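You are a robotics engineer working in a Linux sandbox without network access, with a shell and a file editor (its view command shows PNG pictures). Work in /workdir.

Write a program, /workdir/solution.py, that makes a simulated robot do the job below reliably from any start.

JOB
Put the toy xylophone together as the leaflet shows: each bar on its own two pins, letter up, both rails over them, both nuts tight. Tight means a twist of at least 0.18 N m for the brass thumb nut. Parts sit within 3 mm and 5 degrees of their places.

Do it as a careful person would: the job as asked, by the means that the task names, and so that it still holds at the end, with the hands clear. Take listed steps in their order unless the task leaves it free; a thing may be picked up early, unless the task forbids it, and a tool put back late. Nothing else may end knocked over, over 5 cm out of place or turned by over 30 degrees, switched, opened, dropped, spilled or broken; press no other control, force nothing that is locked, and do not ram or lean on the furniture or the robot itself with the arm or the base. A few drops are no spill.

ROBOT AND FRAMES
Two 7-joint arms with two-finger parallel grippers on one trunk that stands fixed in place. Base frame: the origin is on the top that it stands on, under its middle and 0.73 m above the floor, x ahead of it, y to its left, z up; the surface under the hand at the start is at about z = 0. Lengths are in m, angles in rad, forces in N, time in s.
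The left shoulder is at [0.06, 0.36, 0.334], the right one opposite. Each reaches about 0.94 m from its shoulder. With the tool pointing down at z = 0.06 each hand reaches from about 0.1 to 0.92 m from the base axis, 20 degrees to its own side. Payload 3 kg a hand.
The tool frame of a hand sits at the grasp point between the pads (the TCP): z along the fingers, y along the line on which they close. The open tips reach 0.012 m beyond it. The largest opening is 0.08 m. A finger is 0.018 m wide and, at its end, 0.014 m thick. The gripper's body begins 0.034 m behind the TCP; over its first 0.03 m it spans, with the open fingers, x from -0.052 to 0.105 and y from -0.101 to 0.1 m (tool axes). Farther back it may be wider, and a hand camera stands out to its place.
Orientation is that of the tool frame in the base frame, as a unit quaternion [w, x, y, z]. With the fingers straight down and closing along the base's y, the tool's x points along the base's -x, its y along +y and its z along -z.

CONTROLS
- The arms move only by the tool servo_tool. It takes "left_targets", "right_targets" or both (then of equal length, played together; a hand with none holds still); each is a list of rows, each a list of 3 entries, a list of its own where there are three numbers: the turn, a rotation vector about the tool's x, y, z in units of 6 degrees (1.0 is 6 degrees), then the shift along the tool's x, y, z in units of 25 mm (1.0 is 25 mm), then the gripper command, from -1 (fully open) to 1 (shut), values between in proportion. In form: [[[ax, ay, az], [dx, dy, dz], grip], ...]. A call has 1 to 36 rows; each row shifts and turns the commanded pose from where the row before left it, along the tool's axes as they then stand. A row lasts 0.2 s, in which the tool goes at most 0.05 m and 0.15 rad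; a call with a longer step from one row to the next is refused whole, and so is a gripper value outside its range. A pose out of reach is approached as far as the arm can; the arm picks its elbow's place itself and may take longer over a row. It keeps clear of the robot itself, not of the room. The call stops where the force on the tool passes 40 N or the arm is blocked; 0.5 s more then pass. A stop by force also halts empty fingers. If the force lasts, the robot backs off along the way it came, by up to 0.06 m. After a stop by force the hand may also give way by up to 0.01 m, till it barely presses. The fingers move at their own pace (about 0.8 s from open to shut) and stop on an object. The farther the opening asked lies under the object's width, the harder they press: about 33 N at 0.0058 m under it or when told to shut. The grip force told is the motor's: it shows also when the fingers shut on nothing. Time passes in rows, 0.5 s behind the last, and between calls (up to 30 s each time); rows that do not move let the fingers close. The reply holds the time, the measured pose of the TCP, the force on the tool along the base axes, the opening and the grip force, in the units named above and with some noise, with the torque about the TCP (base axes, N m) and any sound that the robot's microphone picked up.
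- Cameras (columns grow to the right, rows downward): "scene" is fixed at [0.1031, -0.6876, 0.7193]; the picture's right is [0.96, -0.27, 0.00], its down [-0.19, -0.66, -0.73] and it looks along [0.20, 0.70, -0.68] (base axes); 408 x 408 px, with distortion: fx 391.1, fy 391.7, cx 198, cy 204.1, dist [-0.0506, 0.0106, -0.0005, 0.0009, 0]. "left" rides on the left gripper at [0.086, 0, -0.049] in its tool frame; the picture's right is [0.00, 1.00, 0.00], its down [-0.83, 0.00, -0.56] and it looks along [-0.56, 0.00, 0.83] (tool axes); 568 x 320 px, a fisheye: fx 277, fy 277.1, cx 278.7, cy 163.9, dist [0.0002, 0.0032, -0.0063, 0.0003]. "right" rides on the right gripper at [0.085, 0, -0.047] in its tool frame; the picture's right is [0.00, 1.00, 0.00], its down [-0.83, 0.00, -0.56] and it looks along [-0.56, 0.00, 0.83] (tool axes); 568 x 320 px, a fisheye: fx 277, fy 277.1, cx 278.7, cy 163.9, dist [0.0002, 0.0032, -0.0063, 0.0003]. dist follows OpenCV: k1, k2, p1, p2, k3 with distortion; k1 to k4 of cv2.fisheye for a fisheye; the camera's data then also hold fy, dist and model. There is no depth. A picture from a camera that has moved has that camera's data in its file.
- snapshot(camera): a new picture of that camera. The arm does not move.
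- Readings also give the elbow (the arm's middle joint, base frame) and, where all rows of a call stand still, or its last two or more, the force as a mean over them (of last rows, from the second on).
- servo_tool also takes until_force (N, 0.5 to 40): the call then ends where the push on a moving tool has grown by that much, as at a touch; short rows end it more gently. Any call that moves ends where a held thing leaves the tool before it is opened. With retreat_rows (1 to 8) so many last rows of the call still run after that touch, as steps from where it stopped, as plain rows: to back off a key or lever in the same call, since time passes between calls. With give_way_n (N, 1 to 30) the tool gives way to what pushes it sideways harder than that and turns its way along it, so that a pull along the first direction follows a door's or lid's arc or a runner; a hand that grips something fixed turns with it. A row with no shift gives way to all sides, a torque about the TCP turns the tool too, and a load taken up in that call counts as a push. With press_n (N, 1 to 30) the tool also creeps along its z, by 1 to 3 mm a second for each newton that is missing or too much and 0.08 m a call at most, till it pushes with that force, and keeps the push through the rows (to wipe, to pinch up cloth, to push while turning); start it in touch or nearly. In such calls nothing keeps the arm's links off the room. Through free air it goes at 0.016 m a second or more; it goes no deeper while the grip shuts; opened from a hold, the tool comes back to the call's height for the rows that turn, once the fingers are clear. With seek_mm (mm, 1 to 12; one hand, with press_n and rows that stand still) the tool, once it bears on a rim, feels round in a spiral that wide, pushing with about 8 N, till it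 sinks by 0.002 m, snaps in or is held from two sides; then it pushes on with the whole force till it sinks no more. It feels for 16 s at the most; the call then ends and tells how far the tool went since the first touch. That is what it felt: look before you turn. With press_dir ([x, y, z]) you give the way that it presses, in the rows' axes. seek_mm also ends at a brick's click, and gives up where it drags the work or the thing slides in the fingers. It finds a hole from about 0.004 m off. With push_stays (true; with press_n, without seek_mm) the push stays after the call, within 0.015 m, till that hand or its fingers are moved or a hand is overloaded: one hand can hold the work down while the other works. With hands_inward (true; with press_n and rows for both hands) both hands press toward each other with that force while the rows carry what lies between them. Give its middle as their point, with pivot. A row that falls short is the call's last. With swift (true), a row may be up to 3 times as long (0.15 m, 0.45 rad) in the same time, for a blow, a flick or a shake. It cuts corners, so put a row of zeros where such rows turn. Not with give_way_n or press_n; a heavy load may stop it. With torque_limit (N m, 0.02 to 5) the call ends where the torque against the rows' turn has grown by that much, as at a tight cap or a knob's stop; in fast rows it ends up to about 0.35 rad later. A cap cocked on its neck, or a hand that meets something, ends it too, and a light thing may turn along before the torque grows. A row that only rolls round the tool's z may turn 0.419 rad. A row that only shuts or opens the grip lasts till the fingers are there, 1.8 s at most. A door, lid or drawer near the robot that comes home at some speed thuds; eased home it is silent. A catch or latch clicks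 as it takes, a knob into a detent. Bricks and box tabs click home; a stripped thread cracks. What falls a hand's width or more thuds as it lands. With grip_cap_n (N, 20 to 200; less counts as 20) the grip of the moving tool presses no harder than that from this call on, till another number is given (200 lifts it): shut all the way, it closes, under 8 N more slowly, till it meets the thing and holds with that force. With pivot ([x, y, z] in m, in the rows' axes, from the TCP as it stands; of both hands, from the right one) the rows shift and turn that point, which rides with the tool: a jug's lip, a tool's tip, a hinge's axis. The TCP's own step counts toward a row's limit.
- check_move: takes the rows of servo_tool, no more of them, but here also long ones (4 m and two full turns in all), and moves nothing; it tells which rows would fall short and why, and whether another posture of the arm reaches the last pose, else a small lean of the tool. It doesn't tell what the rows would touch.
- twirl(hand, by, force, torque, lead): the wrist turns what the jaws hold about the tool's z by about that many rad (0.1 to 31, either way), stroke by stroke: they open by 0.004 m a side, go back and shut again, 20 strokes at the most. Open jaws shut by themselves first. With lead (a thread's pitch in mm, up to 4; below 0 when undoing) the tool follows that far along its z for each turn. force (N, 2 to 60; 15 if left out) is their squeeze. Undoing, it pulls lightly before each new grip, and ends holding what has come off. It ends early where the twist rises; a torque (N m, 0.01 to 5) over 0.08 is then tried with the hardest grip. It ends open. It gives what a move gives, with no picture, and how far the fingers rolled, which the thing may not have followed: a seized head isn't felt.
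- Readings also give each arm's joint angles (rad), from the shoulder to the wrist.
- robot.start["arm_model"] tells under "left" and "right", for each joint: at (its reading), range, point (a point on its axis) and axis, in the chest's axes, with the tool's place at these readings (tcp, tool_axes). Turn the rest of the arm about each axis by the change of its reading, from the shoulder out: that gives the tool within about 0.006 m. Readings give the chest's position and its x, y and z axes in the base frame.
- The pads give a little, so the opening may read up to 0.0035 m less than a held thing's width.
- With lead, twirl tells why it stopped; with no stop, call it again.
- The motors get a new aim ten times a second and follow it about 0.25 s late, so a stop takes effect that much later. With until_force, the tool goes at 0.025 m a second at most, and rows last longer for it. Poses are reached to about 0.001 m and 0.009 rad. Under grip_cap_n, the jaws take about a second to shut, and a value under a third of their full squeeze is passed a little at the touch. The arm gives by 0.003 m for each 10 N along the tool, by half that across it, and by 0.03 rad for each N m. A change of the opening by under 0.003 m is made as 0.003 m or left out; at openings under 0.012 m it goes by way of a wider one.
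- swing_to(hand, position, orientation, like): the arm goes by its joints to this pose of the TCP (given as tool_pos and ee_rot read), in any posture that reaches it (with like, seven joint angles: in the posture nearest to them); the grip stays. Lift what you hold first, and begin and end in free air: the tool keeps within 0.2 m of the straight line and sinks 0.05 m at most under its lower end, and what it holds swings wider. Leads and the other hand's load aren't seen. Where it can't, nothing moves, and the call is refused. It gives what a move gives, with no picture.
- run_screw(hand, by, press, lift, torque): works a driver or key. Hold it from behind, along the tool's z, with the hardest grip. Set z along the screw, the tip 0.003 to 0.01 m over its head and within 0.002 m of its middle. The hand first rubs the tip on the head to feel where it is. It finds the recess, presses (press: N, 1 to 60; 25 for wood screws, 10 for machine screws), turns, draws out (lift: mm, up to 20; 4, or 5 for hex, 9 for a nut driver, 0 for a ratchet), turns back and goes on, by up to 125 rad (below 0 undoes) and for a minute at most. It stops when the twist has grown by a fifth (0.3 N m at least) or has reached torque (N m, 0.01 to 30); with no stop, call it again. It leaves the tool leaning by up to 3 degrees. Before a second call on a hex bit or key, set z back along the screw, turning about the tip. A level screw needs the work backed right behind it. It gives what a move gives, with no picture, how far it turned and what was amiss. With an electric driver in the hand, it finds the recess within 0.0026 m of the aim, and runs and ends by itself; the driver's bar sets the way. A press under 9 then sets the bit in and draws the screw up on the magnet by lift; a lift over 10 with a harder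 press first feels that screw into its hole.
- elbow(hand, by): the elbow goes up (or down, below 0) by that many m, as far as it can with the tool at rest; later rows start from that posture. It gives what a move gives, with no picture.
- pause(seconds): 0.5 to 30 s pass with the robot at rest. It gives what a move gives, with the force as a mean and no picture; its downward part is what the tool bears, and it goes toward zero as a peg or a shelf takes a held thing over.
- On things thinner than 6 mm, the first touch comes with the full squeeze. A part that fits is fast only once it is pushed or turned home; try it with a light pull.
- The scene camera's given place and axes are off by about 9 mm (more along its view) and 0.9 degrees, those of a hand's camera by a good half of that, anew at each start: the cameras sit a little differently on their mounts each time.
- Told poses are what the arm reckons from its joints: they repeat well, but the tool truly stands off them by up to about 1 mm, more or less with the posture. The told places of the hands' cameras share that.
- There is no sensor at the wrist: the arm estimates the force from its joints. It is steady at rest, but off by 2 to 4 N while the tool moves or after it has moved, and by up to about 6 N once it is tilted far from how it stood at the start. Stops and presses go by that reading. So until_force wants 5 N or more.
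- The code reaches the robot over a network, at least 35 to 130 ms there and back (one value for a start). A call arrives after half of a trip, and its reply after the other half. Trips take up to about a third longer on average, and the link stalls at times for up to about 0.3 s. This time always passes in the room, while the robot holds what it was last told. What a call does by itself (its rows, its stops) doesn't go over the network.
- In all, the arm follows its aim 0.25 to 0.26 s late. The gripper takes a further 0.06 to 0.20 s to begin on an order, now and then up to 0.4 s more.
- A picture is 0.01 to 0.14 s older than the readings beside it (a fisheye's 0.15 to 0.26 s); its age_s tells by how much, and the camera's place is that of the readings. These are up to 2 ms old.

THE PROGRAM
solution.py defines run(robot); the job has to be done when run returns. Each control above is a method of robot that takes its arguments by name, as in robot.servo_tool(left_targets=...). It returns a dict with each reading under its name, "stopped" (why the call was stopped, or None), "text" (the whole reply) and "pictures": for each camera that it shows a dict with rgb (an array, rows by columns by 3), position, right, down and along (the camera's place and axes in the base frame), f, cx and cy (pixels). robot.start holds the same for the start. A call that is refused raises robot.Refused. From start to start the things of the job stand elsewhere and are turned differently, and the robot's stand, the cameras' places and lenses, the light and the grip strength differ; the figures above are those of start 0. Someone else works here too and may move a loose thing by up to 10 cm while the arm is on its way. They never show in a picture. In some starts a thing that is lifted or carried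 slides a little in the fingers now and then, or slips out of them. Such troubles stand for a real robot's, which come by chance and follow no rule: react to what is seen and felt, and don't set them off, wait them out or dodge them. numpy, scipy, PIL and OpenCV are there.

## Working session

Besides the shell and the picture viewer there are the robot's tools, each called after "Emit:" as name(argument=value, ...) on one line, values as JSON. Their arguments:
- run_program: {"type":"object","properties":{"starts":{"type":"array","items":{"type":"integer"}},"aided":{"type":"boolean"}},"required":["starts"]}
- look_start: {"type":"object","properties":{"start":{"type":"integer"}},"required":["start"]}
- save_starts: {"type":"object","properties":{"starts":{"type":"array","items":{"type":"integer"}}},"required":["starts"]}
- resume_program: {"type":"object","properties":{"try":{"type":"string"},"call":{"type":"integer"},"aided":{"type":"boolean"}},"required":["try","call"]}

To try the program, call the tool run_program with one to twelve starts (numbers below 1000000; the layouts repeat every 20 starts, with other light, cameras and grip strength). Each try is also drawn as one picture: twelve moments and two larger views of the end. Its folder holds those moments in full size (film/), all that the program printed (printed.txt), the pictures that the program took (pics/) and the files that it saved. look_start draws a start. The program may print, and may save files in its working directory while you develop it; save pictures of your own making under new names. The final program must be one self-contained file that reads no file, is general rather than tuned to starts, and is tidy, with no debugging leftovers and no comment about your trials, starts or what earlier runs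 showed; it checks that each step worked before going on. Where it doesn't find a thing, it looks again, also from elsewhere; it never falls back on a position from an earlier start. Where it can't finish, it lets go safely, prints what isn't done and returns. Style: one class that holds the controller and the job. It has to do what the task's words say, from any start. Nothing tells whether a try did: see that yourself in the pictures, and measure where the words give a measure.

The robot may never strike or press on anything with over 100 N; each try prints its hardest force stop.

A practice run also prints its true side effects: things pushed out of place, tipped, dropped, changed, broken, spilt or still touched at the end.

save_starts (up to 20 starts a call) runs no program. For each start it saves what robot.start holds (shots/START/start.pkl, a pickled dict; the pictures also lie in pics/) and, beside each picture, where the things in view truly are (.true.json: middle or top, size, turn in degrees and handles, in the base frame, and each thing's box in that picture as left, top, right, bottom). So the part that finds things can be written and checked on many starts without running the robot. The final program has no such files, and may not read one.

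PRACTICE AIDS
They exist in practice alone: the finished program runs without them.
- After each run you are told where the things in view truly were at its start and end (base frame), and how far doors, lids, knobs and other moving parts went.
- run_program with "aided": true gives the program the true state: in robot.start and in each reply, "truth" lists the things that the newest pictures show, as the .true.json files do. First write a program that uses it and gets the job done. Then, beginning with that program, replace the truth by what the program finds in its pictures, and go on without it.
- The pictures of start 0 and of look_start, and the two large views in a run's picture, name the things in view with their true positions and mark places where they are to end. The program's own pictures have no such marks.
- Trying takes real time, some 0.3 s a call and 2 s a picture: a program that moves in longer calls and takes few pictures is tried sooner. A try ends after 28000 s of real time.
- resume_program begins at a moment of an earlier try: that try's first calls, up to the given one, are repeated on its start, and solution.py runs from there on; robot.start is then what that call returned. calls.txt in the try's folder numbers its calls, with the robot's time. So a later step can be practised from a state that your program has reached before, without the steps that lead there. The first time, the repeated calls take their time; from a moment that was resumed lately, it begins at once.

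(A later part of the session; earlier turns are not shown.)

View /tmp/a1.png

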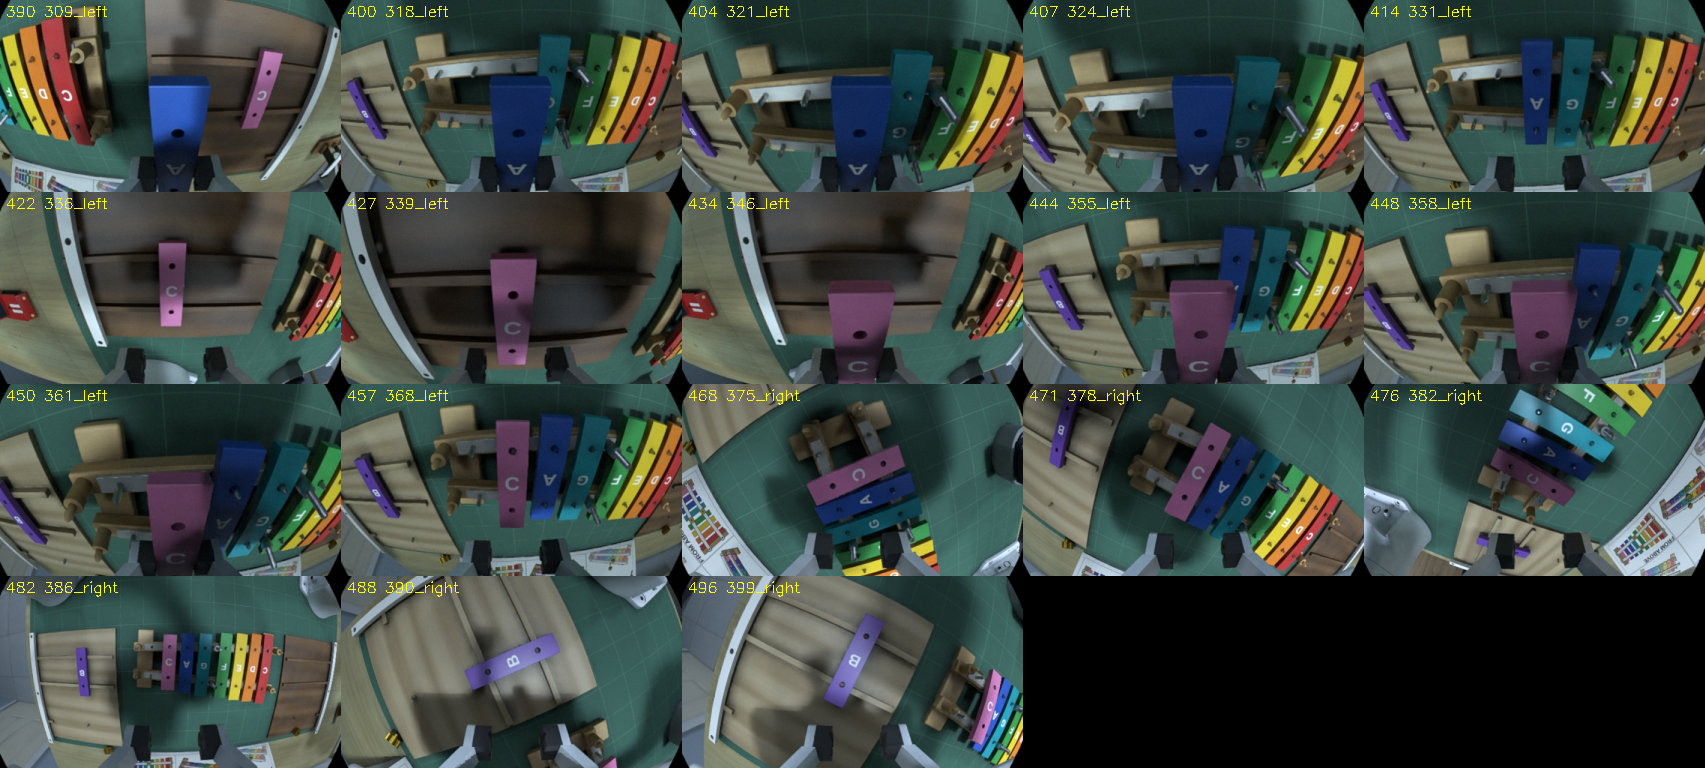

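View /tmp/a2.png

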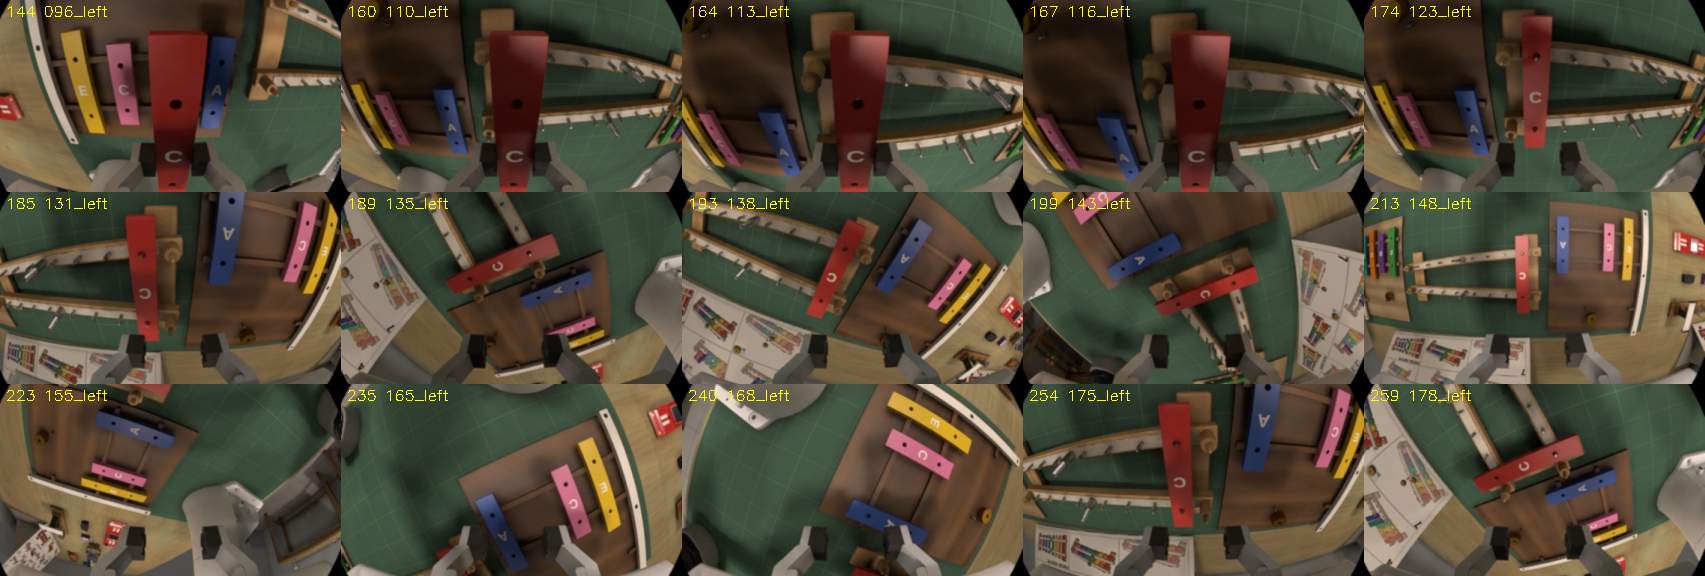

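```bash
cd /workdir/dev; cat src/a_head.py
```

```text
"""Puts the toy xylophone together: eight tone bars, two keeper rails and two thumb nuts.

Things are found by colour and outline in the hand cameras' pictures and then measured by fitting
their shapes to the edges there. Poses are 4 x 4 matrices in the base frame, in m and rad.
"""
from itertools import product
from types import SimpleNamespace as Record

import cv2
import numpy as np
from scipy import ndimage
from scipy.optimize import minimize
from scipy.spatial.transform import Rotation

X, Y, Z = np.eye(3)
MM = 0.001
DEG = np.pi / 180
SIDES = {"left": 1, "right": -1}
TIP = 12 * MM               # the finger tips' reach beyond the TCP
HOVER = 0.115               # the TCP's height from which the hand goes down
CLEAR = 0.078               # the height above which a hand or its load is clear of the toy
BITE = 6.5 * MM             # how far down a bar's or rail's sides the finger tips go
NUT_BITE = 10.5 * MM        # and how far down a nut's
RAKE = 40 * MM              # how far the finger tips go to drag a part into the open
LEEWAY = 39 * MM            # how far from its place the frame may be drawn
GRAIN = 2.5 * MM            # the cells of the maps in which things are searched for
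THREAD = 12 * np.pi         # how far a nut runs free from its stud's lead-in down to the rail
TIGHT = 0.22                # the twist that a nut has to stand, in N m
GENTLY = {"step": 0.004, "until_force": 8}
LOOKOUTS = [(0.36, 0.01), (0.33, 0.3), (0.33, -0.3), (0.2, -0.1), (0.2, 0.1), (0.46, 0.25), (0.46, -0.25),
            (0.33, 0.45), (0.33, -0.45)]

# The toy. The frame's x runs from its wide to its narrow end.
BARS = [("red", "C", 151, -119.5), ("orange", "D", 144, -86.5), ("yellow", "E", 137, -53.5),
        ("green", "F", 130, -20.5), ("teal", "G", 122, 20.5), ("blue", "A", 115, 53.5),
        ("purple", "B", 108, 86.5), ("pink", "C", 101, 119.5)]   # colour, letter, length, place
TAPER = 0.0579
LEAN = 27 * DEG             # the leaflet's, from upright
FELT_TOP, PIN_TOP, POST_TOP, DOWEL_TOP, STUD_TOP = 31.0, 46.5, 47.5, 59.0, 69.0
BOARD_TOP, PEG_TOP = 8.0, 30.0      # of the boards on which the parts come

# Each material's colours, from shaded to glossy, as (log R/G, log B/G, log brightness).
TONES = {name: np.array(ends) for name, ends in {
    "red": [(1.05, -0.06, 4.3), (0.45, -0.03, 5.1)],
    "orange": [(0.58, -0.98, 4.4), (0.36, -0.30, 5.1)],
    "yellow": [(0.18, -0.95, 4.7), (0.07, -0.38, 5.3)],
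    "green": [(-0.72, -0.66, 4.1), (-0.22, -0.22, 5.3)],
    "teal": [(-0.90, 0.03, 4.0), (-0.30, 0.00, 5.1)],
    "blue": [(-0.42, 0.58, 4.3), (-0.08, 0.26, 5.2)],
    "purple": [(0.40, 0.74, 4.1), (0.08, 0.21, 5.3)],
    "pink": [(0.53, 0.26, 4.7), (0.27, 0.16, 5.3)],
    "brass": [(0.24, -0.75, 3.1), (0.25, -1.15, 4.6)],
    "mirrored": [(0.20, -0.70, 2.9), (-0.20, -0.72, 2.9)],     # brass in which the mat shows
    "white": [(0.01, -0.07, 4.7), (0.01, -0.04, 5.4)],
    "wood": [(0.16, -0.28, 4.2), (0.21, -0.40, 5.0)],
    "board": [(0.20, -0.20, 3.5), (0.11, -0.27, 4.6)],
    "mat": [(-0.35, -0.19, 3.6), (-0.30, -0.15, 4.7)],
    "steel": [(-0.03, -0.02, 3.8), (-0.03, -0.02, 4.5)],
    "dark": [(0.00, 0.00, 2.4), (0.00, 0.00, 3.8)]}.items()}


def unit(v):
    return v / (np.linalg.norm(v, axis=-1, keepdims=True) + 1e-12)


def pose(place=(0, 0, 0), turn=(0, 0, 0)):
    """The pose with this place and this rotation vector."""
    matrix = np.eye(4)
    matrix[:3, :3], matrix[:3, 3] = Rotation.from_rotvec(turn).as_matrix(), place
    return matrix


def inverse(matrix):
    return np.linalg.inv(matrix)


def carry(matrix, points):
    return points @ matrix[:3, :3].T + matrix[:3, 3]


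def turn_of(matrix):
    return Rotation.from_matrix(matrix[..., :3, :3]).as_rotvec()


def yaw_of(matrix):
    return np.arctan2(matrix[1, 0], matrix[0, 0])


def tilt_of(matrix):
    return np.arccos(np.clip(matrix[2, 2], -1, 1))


def level(matrix, height):
    """The pose laid flat at this height."""
    return pose([*matrix[:2, 3], height], Z * yaw_of(matrix))


def raised(matrix, by):
    return pose(Z * by) @ matrix


def angle_of(matrix):
    return np.linalg.norm(turn_of(matrix))


def grid(xs, ys, zs):
    return np.stack(np.meshgrid(xs, ys, zs, indexing="ij"), -1)


AS_IT_IS = np.eye(4)
HALF_TURN = pose(turn=Z * np.pi)
DOWNWARD = pose(turn=Y * np.pi)


# ---------------------------------------------------------------- shapes

def solid(kind, stuff, centre, size, yaw=0.0, rim=0.0):
    """A box, a plate (only its top's edges show), a rod, a drum or a hole's mouth; in mm."""
    return Record(kind=kind, stuff=stuff, pose=pose(np.array(centre) * MM, Z * yaw),
                  half=np.array(size) * MM / 2, rim=rim * MM, trust=1.0)


def upright(kind, stuff, x, y, foot, top, width):
    return solid(kind, stuff, [x, y, (foot + top) / 2], [width, width, top - foot])


def mouths(places, half_height, width):
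    """The upper and lower mouths of holes that go through a part."""
    both = [solid("mouth", "dark", [x, 0, half_height], [width, width, 0]) for x in places * 2]
    for mouth in both[len(places):]:
        mouth.pose = pose(turn=X * np.pi) @ mouth.pose
    return both


def beam_y(x):
    return 34.8 - TAPER * x


def thing(name, kind, solids, looks, height, **more):
    """Something to be found. Its pose is None till then; height is where its top is expected.

    A part also has its seat on the frame, and the heights above that at which it meets its pins
    (entry) and at which the hand lets go of it (drop).
    """
    return Record(name=name, kind=kind, solids=solids, looks=looks, height=height * MM,
                  pose=None, home=None, done=False, loose=kind == "nut", misses=[], views=[], **more)


def make_mat(length=0.0):
    """A bare patch of the mat with room for a part of this length and for the fingers."""
    return thing("mat", "mat", [solid("box", "mat", [0, 0, 0], [max(130, length / MM + 30), 80, 0])], {"mat"}, 0)


def make_frame():
    solids = [solid("box", "wood", [x, 0, 8], [31, length, 12], rim=2)
              for x, length in ((-135.3, 160), (135.3, 120))]
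    for side in (-1, 1):
        middle, yaw = side * beam_y(0), -side * np.arctan(TAPER)
        solids += [solid("box", "wood", [0, middle, 21], [312, 17.7, 14], yaw, rim=2),
                   solid("plate", "white", [0, middle, FELT_TOP - 1.2], [268, 12, 2.4], yaw),
                   upright("rod", "steel", 0, middle, FELT_TOP, POST_TOP, 10.6),
                   upright("rod", "steel", 0, middle, POST_TOP, STUD_TOP, 6)]
        solids += [upright("rod", "steel", x, side * beam_y(x), FELT_TOP, PIN_TOP - 1.5, 4.2)
                   for *_, x in BARS]
        for x in (-145.7, 145.7):
            solids += [upright("rod", "wood", x, side * beam_y(x), 28, POST_TOP, 12.7),
                       upright("rod", "wood", x, side * beam_y(x), POST_TOP, DOWEL_TOP - 3, 6)]
    return thing("frame", "frame", solids, {"wood", "white"}, 28)


def make_bar(colour, letter, length, x):
    solids = [solid("box", colour, [0, 0, 0], [length, 24, 9], rim=0.7)]
    solids += mouths([-beam_y(x), beam_y(x)], 4.5, 5.7)
    seat = pose(np.array([x, 0, FELT_TOP + 4.5]) * MM, Z * np.pi / 2)
    looks = {colour, "brass"} if colour == "yellow" else {colour}
    return thing(colour + " bar", "bar", solids, looks, 25, seat=seat, letter=letter,
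                 entry=(PIN_TOP - FELT_TOP) * MM, drop=BITE + 1.5 * MM)


def make_rail(side):
    solids = [solid("plate", "white", [0, 0, 0], [310, 16, 9])] + mouths([-146, 0, 146], 4.5, 7.3)
    seat = pose(np.array([0, side * beam_y(0), POST_TOP + 4.5]) * MM, Z * -side * np.arctan(TAPER))
    return thing("keeper rail", "rail", solids, {"white", "steel"}, 25, seat=seat,
                 entry=(STUD_TOP - POST_TOP) * MM, drop=1 * MM)


def make_nut(side):
    solids = [upright("drum", "brass", 0, 0, -2.8, 9, 25.2), upright("drum", "brass", 0, 0, -9, -2.8, 12)]
    seat = pose(np.array([0, side * beam_y(0), POST_TOP + 18]) * MM)
    return thing("thumb nut", "nut", solids + mouths([0], 9, 6.3), {"brass", "mirrored", "yellow"}, 18,
                 seat=seat, entry=(STUD_TOP - POST_TOP - 9) * MM, drop=7.5 * MM, turned=0.0)


def make_leaflet():
    """The leaflet, found by its lower margin. Its x points away from the robot, the way the sheet leans."""
    sheet = solid("box", "white", [67, 0, 132], [14, 430, 305])
    sheet.pose = sheet.pose @ pose(turn=Y * LEAN)
    margin = solid("plate", "white", [12, 0, 0], [24, 442, 0])
    return thing("leaflet", "leaflet", [margin], {"white", "steel"}, 0, sheet=sheet)


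MAST_FOOT = upright("rod", "dark", 0, 0, 0, 95, 70)


def finger_solids(opening):
    reach = opening / MM / 2
    return [solid("box", "dark", [0, side * (reach + out), z], size) for side in (-1, 1)
            for out, z, size in ((8.5, 1, [22, 20, 26]), (20, -27, [30, 40, 36]))]


def shows_no_holes(part):
    """Whether this is a rail on its edge: its holes are then lost in the shade of its sides."""
    return part.kind == "rail" and abs(part.pose[2, 1]) > 0.7


def settled(part):
    """The part's pose without a lean so slight that it is more likely a flaw of the measurement."""
    up = part.pose[2, :3]
    if part.kind == "nut":
        return part.pose if abs(up[2]) < np.cos(8 * DEG) else pose(part.pose[:3, 3], X * np.pi * (up[2] < 0))
    lean = (np.arctan2(-up[1], up[2]) + np.pi / 4) % (np.pi / 2) - np.pi / 4
    return part.pose @ pose(turn=X * lean * (abs(lean) < 5 * DEG))


def top_grip(part, along=0.0):
    """The tool's pose, in the part's axes, in which it holds the upright part from above."""
    return pose([along, 0, 9 * MM + TIP - NUT_BITE if part.kind == "nut" else 4.5 * MM + TIP - BITE]) @ DOWNWARD


def side_grips(part):
    """Grips on a bar or a rail as (tool's pose in its axes, width, dislike): square to it, and more upright."""
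    up, half, rail = part.pose[2, :3], part.solids[0].half, part.kind == "rail"
    plumb, slope = np.arctan2(-up[1], up[2]), np.arcsin(up[0])
    square, shares = np.round(plumb / (np.pi / 2)) * np.pi / 2, np.linspace(-0.9, 0.9, 15)
    lean = abs(plumb - square)
    for askew, pitch in product([0, *np.arange(lean, 16 * DEG, -12 * DEG)], {0, slope * (abs(slope) > 16 * DEG)}):
        rolled = pose(turn=X * (square + np.copysign(askew, plumb - square)))
        corners = np.abs(carry(inverse(rolled), half * [[0, 1, 1], [0, 1, -1]]))
        top, (_, across, widest_at) = corners[:, 2].max(), corners[corners[:, 1].argmax()]
        bite = min(top + widest_at + 3 * MM, 20 * MM) if askew else BITE
        deepest = 4.5 * MM if rail and square == askew == 0 else 0
        for along, deeper in product(shares * np.abs(shares) ** 0.5 * half[0], {0, deepest}):
            grip = rolled @ pose([along, 0, top - bite - deeper], Y * pitch) @ pose(TIP * Z) @ DOWNWARD
            yield grip, 2 * across, (abs(along) / (0.01 if rail else 0.02) + 5 * (abs(along) > 0.045)
                                     + (deeper < deepest) + 3 * (askew + abs(pitch))
                                     + 6 * max(0, lean - askew - 20 * DEG))


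def nut_grips(nut):
    """Grips on a nut as (tool's pose in its axes, width, dislike): on its head's rim or, if need be, by its ends."""
    up, head, width = nut.pose[2, :3], pose(3 * MM * Z), 2 * nut.solids[0].half[0]
    high_side, from_head = np.arctan2(up[1], up[0]), inverse(head) @ top_grip(nut)
    if abs(up[2]) > 0.96:
        tips = (nut.pose @ head)[2, 3] + from_head[2, 3] - TIP
        from_head = raised(from_head, max(0, (BOARD_TOP + 1.5) * MM - tips) * (up[2] > 0))
        slants = [(side, np.pi * (up[2] < 0) + lean, 7 * abs(lean))
                  for side, lean in product(np.arange(0, 180, 45) * DEG, (0, -25 * DEG, 25 * DEG))]
    else:
        slants = [(high_side + aside, tilt_of(nut.pose) - lean, abs(tilt_of(nut.pose) - lean) + 0.5 * abs(aside))
                  for lean, aside in product(np.arange(-10, 41, 5) * DEG, np.arange(-24, 25, 12) * DEG)]
    for side, slant, dislike in slants:
        yield pose(turn=Z * side) @ head @ pose(turn=Y * slant) @ from_head, width, dislike
    if abs(up[2]) < 0.2:
        yield pose(turn=Z * high_side) @ pose(turn=Y * np.pi / 2) @ pose(turn=Z * np.pi / 2) @ from_head, 18 * MM, 2.5


def strips(xs, width, z):
    """Points, by x and by side, where the open finger tips come down on either side of a thing so wide."""
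    return grid(xs, np.outer([-1, 1], width / 2 + np.linspace(8, 22, 8) * MM), z).reshape(len(xs), 2, -1, 3)


def hand_points(opening):
    """Points on and between the finger tips' ends, and on the rest of the hand's underside, in the tool's axes."""
    tips = grid(np.linspace(-9, 9, 7) * MM, np.linspace(-1, 1, 24) * (opening / 2 + 14 * MM), TIP)
    backs = grid(np.linspace(-8, 8, 3) * MM, np.array([-1, 1]) * (opening / 2 + 19 * MM), -14 * MM)
    body = grid(np.linspace(-0.03, 0.03, 9), np.linspace(-0.1, 0.1, 28), -0.034)
    camera = grid(np.linspace(-0.052, 0.105, 22), np.linspace(-0.025, 0.025, 8), -0.034)
    return tips.reshape(-1, 3), np.vstack([points.reshape(-1, 3) for points in (backs, body, camera)])


def lowest_point(solids):
    """The height of the lowest point of some boxes and drums."""
    drops = [s.half[0] * np.hypot(*s.pose[2, :2]) + s.half[2] * abs(s.pose[2, 2]) if s.kind == "drum"
             else np.abs(s.pose[2, :3]) @ s.half for s in solids]
    return min(s.pose[2, 3] - drop for s, drop in zip(solids, drops))


def placed(solids, matrix, **changes):
    return [Record(**{**vars(s), "pose": matrix @ s.pose, **changes}) for s in solids]


def grown(solids, by):
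    return [Record(**{**vars(s), "half": s.half + by}) for s in solids]


def outline(shape, eye):
    """Points on a solid's outline as seen from the eye, with tangents and outward normals."""
    eye, half, pieces, lines = carry(inverse(shape.pose), eye), shape.half, [], []
    if shape.kind in ("rod", "drum"):
        slant = np.arccos(min(1.0, half[0] / (np.hypot(*eye[:2]) + 1e-9)))
        for angle in np.arctan2(eye[1], eye[0]) + np.array([-slant, slant]):
            normal = np.array([np.cos(angle), np.sin(angle), 0])
            lines.append((normal * half[0], 2, normal))
    if shape.kind in ("drum", "mouth"):
        angles = np.linspace(0, 2 * np.pi, 48 if half[0] > 8 * MM else 20, endpoint=False)
        out = np.stack([np.cos(angles), np.sin(angles), 0 * angles], 1)
        for end in (1, -1) if shape.kind == "drum" else (1,):
            ring = out * half[0] + Z * end * half[2]
            if shape.kind == "mouth":
                shown, normals = unit(eye - ring)[:, 2] > 0.3, out
            else:
                shown = (end * eye[2] > half[2]) != (np.sum((eye - ring) * out, 1) > 0)
                normals = unit(out + Z * end)
            pieces.append((ring[shown], np.cross(Z, out)[shown], normals[shown]))
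    if shape.kind in ("box", "plate"):
        top = max([*np.eye(3), *-np.eye(3)], key=lambda face: face @ shape.pose[2, :3])
        for axis, first, second in [(a, s, t) for a in range(3) for s in (-1, 1) for t in (-1, 1)]:
            corner = np.roll([0.0, first, second], axis)
            edge = corner * (half - shape.rim)
            if shape.kind == "plate":
                if corner @ top > 0:
                    lines.append((edge, axis, corner - top))
            elif np.sum(corner * (eye - edge) > 0) == 1:
                normal = unit(np.cross(eye - edge, np.eye(3)[axis]))
                normal *= np.sign(normal @ corner)
                lines.append((edge + shape.rim * normal, axis, normal))
    for middle, axis, normal in lines:
        length, tangent = half[axis] - shape.rim - 1.5 * MM, np.eye(3)[axis]
        if length > 0:
            count = int(length / (1.5 * MM if length > 0.03 else 0.75 * MM)) + 1
            points = middle + np.linspace(-length, length, count)[:, None] * tangent
            pieces.append((points, np.tile(tangent, (count, 1)), np.tile(normal, (count, 1))))
    points, tangents, normals = np.concatenate([np.zeros((3, 0, 3)), *map(np.array, pieces)], 1)
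    axes = shape.pose[:3, :3].T
    return carry(shape.pose, points), tangents @ axes, normals @ axes


def ray_entries(eye, points, solids):
    """Where the rays from the eye (0) through the points (1) enter each solid; inf for a miss."""
    poses, half = np.array([s.pose for s in solids]), np.array([s.half for s in solids])[:, None]
    start = (eye - poses[:, None, :3, 3]) @ poses[:, :3, :3]
    way = (points - eye) @ poses[:, :3, :3] + 1e-12
    first, last = np.sort([(-half - start) / way, (half - start) / way], 0)
    first, last = first.max(2), last.min(2)
    rods = np.array([s.kind in ("rod", "drum") for s in solids])
    start, way = start[rods, :, :2], way[rods, :, :2]
    speed = np.sum(way ** 2, 2)
    nearest = -np.sum(start * way, 2) / speed
    inside = nearest ** 2 - (np.sum(start ** 2, 2) - half[rods, :, 0] ** 2) / speed
    inside = np.sqrt(np.maximum(inside, 0))
    first[rods] = np.maximum(first[rods], nearest - inside)
    last[rods] = np.minimum(last[rods], nearest + inside)
    return np.where((first < last) & (last > 0), first, np.inf)


# ---------------------------------------------------------------- pictures

def pixels(lens, points):
    """The fisheye's pixels of points given in the camera's axes."""
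    radius = np.hypot(points[..., 0], points[..., 1]) + 1e-12
    angle = np.arctan2(radius, points[..., 2])
    scale = angle * np.polyval([*lens["dist"][::-1], 1], angle ** 2) / radius
    return points[..., :2] * scale[..., None] * [lens["f"], lens["fy"]] + [lens["cx"], lens["cy"]]


def in_picture(lens, spots):
    size = np.array(lens["rgb"].shape[1::-1])
    within = np.all((spots > 3) & (spots < size - 4), -1)
    return within & (np.linalg.norm(spots - size / 2, axis=-1) < size[0] / 2)


def colours_at(lens, spots):
    spots = spots.astype(np.float32)
    return cv2.remap(lens["rgb"].astype(np.float32), spots, None, cv2.INTER_CUBIC).clip(0)


def tone_of(rgb):
    red, green, blue = np.moveaxis(np.log(rgb + 8), -1, 0)
    return np.stack([red - green, blue - green, (red + green + blue) / 3], -1)


def likeness(rgb, stuffs):
    """How likely it is that each pixel shows one of these materials."""
    spread = np.array([0.065, 0.075, 0.35])
    tone, odds = tone_of(rgb) / spread, {}
    for name, (shaded, glossy) in TONES.items():
        off, span = tone - shaded / spread, (glossy - shaded) / spread
        off -= np.clip(off @ span / (span @ span), 0, 1)[..., None] * span
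        odds[name] = np.exp(-0.5 * np.sum(off ** 2, -1))
    return sum(odds[name] for name in stuffs) / (sum(odds.values()) + 1e-3)


def contrast(stuff, behind):
    """The weights that turn a step in tone into 1 for this material's edge in front of that one."""
    if stuff == "dark":
        return -Z
    back = TONES[behind].mean(0) if behind else np.array([0, -0.2, 4.2])
    step = TONES[stuff].mean(0) - back
    weights = step * [1, 1, 0.15]
    return weights / (weights @ step + 1e-3)


def find_edges(lens, spots, normals, contrasts, reach):
    """The offset along each normal of the likeliest edge within reach, and its strength."""
    steps = np.arange(-reach - 3, reach + 4)
    strip = spots[:, None] + steps[:, None] * normals[:, None]
    sideways = (normals[:, ::-1] * [1, -1])[:, None]
    rgb = sum(colours_at(lens, strip + k * sideways) for k in (-1, 0, 1)) / 3
    slope, tone = np.linalg.norm(rgb[:, 2:] - rgb[:, :-2], axis=2), tone_of(rgb)
    fitting = np.clip(2.5 * np.einsum("nsk,nk->ns", tone[:, 1:-5] - tone[:, 5:-1], contrasts), 0, 1)
    before, here, after = slope[:, 1:-3], slope[:, 2:-2], slope[:, 3:-1]
    score = ((here >= before) & (here > after)) * fitting * here / (here + 15)
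    score *= np.exp(-0.5 * (steps[3:-3] / (0.7 * reach)) ** 2)
    offsets = steps[3:-3] + 0.5 * (before - after) / np.minimum(before - 2 * here + after, -1e-6)
    best = np.arange(len(spots)), score.argmax(1)
    return np.where(score[best] > 0.12, offsets[best], 0), np.where(score[best] > 0.12, score[best], 0)


def attitudes(part, cloud):
    """Poses that the part may have if it fills this cloud of points."""
    middle, half = cloud.mean(0), part.solids[0].half[0]
    if part.kind == "nut":
        return [pose(middle - 2 * MM * Z, Z * yaw * DEG) @ pose(turn=Y * tilt * DEG) @ pose(-2.5 * MM * Z)
                for tilt, yaw in [(0, 0), (180, 0), *product((41, 90), range(0, 360, 30))]]
    core = cloud
    for _ in range(4):
        middle = core.mean(0)
        axis = np.linalg.svd(core - middle, full_matrices=False)[2][0]
        apart = np.linalg.norm(np.cross(cloud - middle, axis), axis=1)
        core = cloud[apart <= np.percentile(apart, 70)]
    first, last = np.percentile((core - middle) @ axis, (0.5, 99.5))
    along = pose(middle, Z * np.arctan2(axis[1], axis[0])) @ pose(turn=-Y * np.arcsin(axis[2]))
    return [along @ pose(X * shift, X * roll * DEG) for shift in ((first + last) / 2, first + half, last - half)
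            for roll in (0, 30, -30, 60, -60, 90)]


def glyph(letter):
    """The letter as it is printed on a bar, at four pixels to the mm."""
    sheet = cv2.putText(np.zeros((120, 120), np.uint8), letter, (20, 95), cv2.FONT_HERSHEY_SIMPLEX, 3, 255, 12)
    left, top, width, height = cv2.boundingRect(sheet)
    sheet = cv2.resize(sheet[top:top + height, left:left + width], (44, 51), interpolation=cv2.INTER_AREA)
    return np.pad(sheet, 5).astype(np.float32)


def footprint(solids, yaw):
    """A filter that answers to the solids' shape from above, less a margin round it."""
    corners = np.array([[-1, -1, 0], [1, -1, 0], [1, 1, 0], [-1, 1, 0]])
    angles = np.arange(12) * np.pi / 6
    circle = np.stack([np.cos(angles), np.sin(angles), 0 * angles], 1)
    shapes = [carry(pose(turn=Z * yaw) @ s.pose, (circle if s.kind == "drum" else corners) * s.half)
              [:, 1::-1] / GRAIN for s in solids if s.kind in ("box", "plate", "drum")]
    middle = np.abs(np.vstack(shapes)).max(0).astype(int) + 6
    mask = np.zeros(2 * middle[::-1] + 1, np.uint8)
    for shape in shapes:
        cv2.fillConvexPoly(mask, np.round((shape + middle) * 16).astype(np.int32), 1, shift=4)
    margin = cv2.dilate(mask, cv2.getStructuringElement(cv2.MORPH_ELLIPSE, (9, 9))) - mask
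    return (mask / mask.sum() - margin / margin.sum()).astype(np.float32)


# ---------------------------------------------------------------- arms

def make_arm(model, chest):
    tool = np.eye(4)
    tool[:3, :3] = Rotation.from_matrix(np.transpose(model["tool_axes"])).as_matrix()
    tool[:3, 3] = model["tcp"]
    return Record(at=np.array(model["at"]), limits=np.array(model["range"]).T, tool=chest @ tool,
                  points=carry(chest, np.array(model["point"])),
                  axes=unit(np.array(model["axis"]) @ chest[:3, :3].T))


def forward(arm, postures):
    """The tool's pose and the joints' points and axes in each posture."""
    link, points, axes = np.tile(np.eye(4), (len(postures), 1, 1)), [], []
    for point, axis, angle in zip(arm.points, arm.axes, (postures - arm.at).T):
        points.append(link[:, :3] @ [*point, 1])
        axes.append(link[:, :3, :3] @ axis)
        link[:, :3, :3] = link[:, :3, :3] @ Rotation.from_rotvec(np.outer(angle, axis)).as_matrix()
        link[:, :3, 3] = points[-1] - link[:, :3, :3] @ point
    return link @ arm.tool, np.stack(points, 1), np.stack(axes, 1)


REST = np.array([-0.15, -0.45, 0, 2.45, 0, 1.15, -0.15])
JOINT_WEIGHTS = np.array([1, 1, 1, 1, 0.7, 0.7, 0.4])


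def distance(change):
    """The size of a change of posture."""
    return np.linalg.norm(change * JOINT_WEIGHTS, axis=-1)


def jacobian(tools, points, axes):
    return np.concatenate([np.cross(axes, tools[:, None, :3, 3] - points), 0.3 * axes], 2)


def solve(arm, goal, postures):
    """Postures near the given ones that put the tool at the goal, and which of them do."""
    for _ in range(35):
        tools, points, axes = forward(arm, postures)
        miss = np.hstack([goal[:3, 3] - tools[:, :3, 3], 0.3 * turn_of(goal @ inverse(tools))])
        rates = jacobian(tools, points, axes)
        damped = rates.transpose(0, 2, 1) @ rates + 1e-4 * np.eye(6)
        step = (rates @ np.linalg.solve(damped, miss[..., None]))[..., 0]
        step /= np.maximum(1, 2 * np.abs(step).max(1, keepdims=True))
        postures = np.clip(postures + step, arm.limits[0] + 0.04, arm.limits[1] - 0.04)
    return postures, np.linalg.norm(miss, axis=1) < 0.5 * MM


# Balls that cover an arm. Links: joint, share of the way to the next one, shift along its axis, radius.
LINK_BALLS = np.array([(1, 0, -0.07, 0.06), (1, 0, 0.07, 0.06), (1, 0.5, 0, 0.06), (1, 0.9, 0, 0.06),
                       (3, 0, -0.05, 0.06), (3, 0, 0.05, 0.06), (3, 0.3, 0, 0.08), (3, 0.62, 0, 0.07),
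                       (5, 0, -0.06, 0.055), (5, 0, 0.06, 0.055)])
SHOULDER, FOREARM = slice(0, 4), slice(7, None)
# The hand: x, y and z in the tool's axes, radius.
HAND_BALLS = np.array([(0, 0, -0.2, 0.055), (0, 0, -0.13, 0.05), (-0.01, 0, -0.075, 0.042),
                       (0, -0.07, -0.07, 0.035), (0, 0.07, -0.07, 0.035), (0.082, 0, -0.062, 0.028),
                       (0, -0.04, -0.012, 0.024), (0, 0.04, -0.012, 0.024), (0, 0, -0.006, 0.018)])
NO_LOAD = np.zeros((0, 4))
# The gaps wanted to the toy, the other arm, the leaflet, the window sill and the things beside the mat.
BERTHS = np.array([0, 0, 0.03, 0.02, 0.01])[:, None]


def balls(tools, points, axes, load=NO_LOAD):
    """The middles and radii of the balls round the links, the hand and, last, its load."""
    joint, share, shift = LINK_BALLS[:, 0].astype(int), LINK_BALLS[:, 1:2], LINK_BALLS[:, 2:3]
    links = points[:, joint] * (1 - share) + points[:, joint + 1] * share + axes[:, joint] * shift
    held = np.vstack([HAND_BALLS, load])
    hand = held[:, :3] @ tools[:, :3, :3].transpose(0, 2, 1) + tools[:, None, :3, 3]
    return np.concatenate([links, hand], 1), np.r_[LINK_BALLS[:, 3], held[:, 3]]


def corner_gaps(beyond, radii):
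    """The least gap of each posture's balls to a block, from how far they are beyond its faces."""
    beyond = np.array(beyond)
    return (np.linalg.norm(beyond.clip(0), axis=0) + beyond.max(0).clip(None, 0) - radii).min(1)


def ball_gaps(middles, radii, others, their_radii):
    """The least gap of each posture's balls to those others."""
    apart = np.linalg.norm(middles[:, :, None] - others[:, None], axis=3)
    return (apart - radii[:, None] - their_radii).min((1, 2))
```

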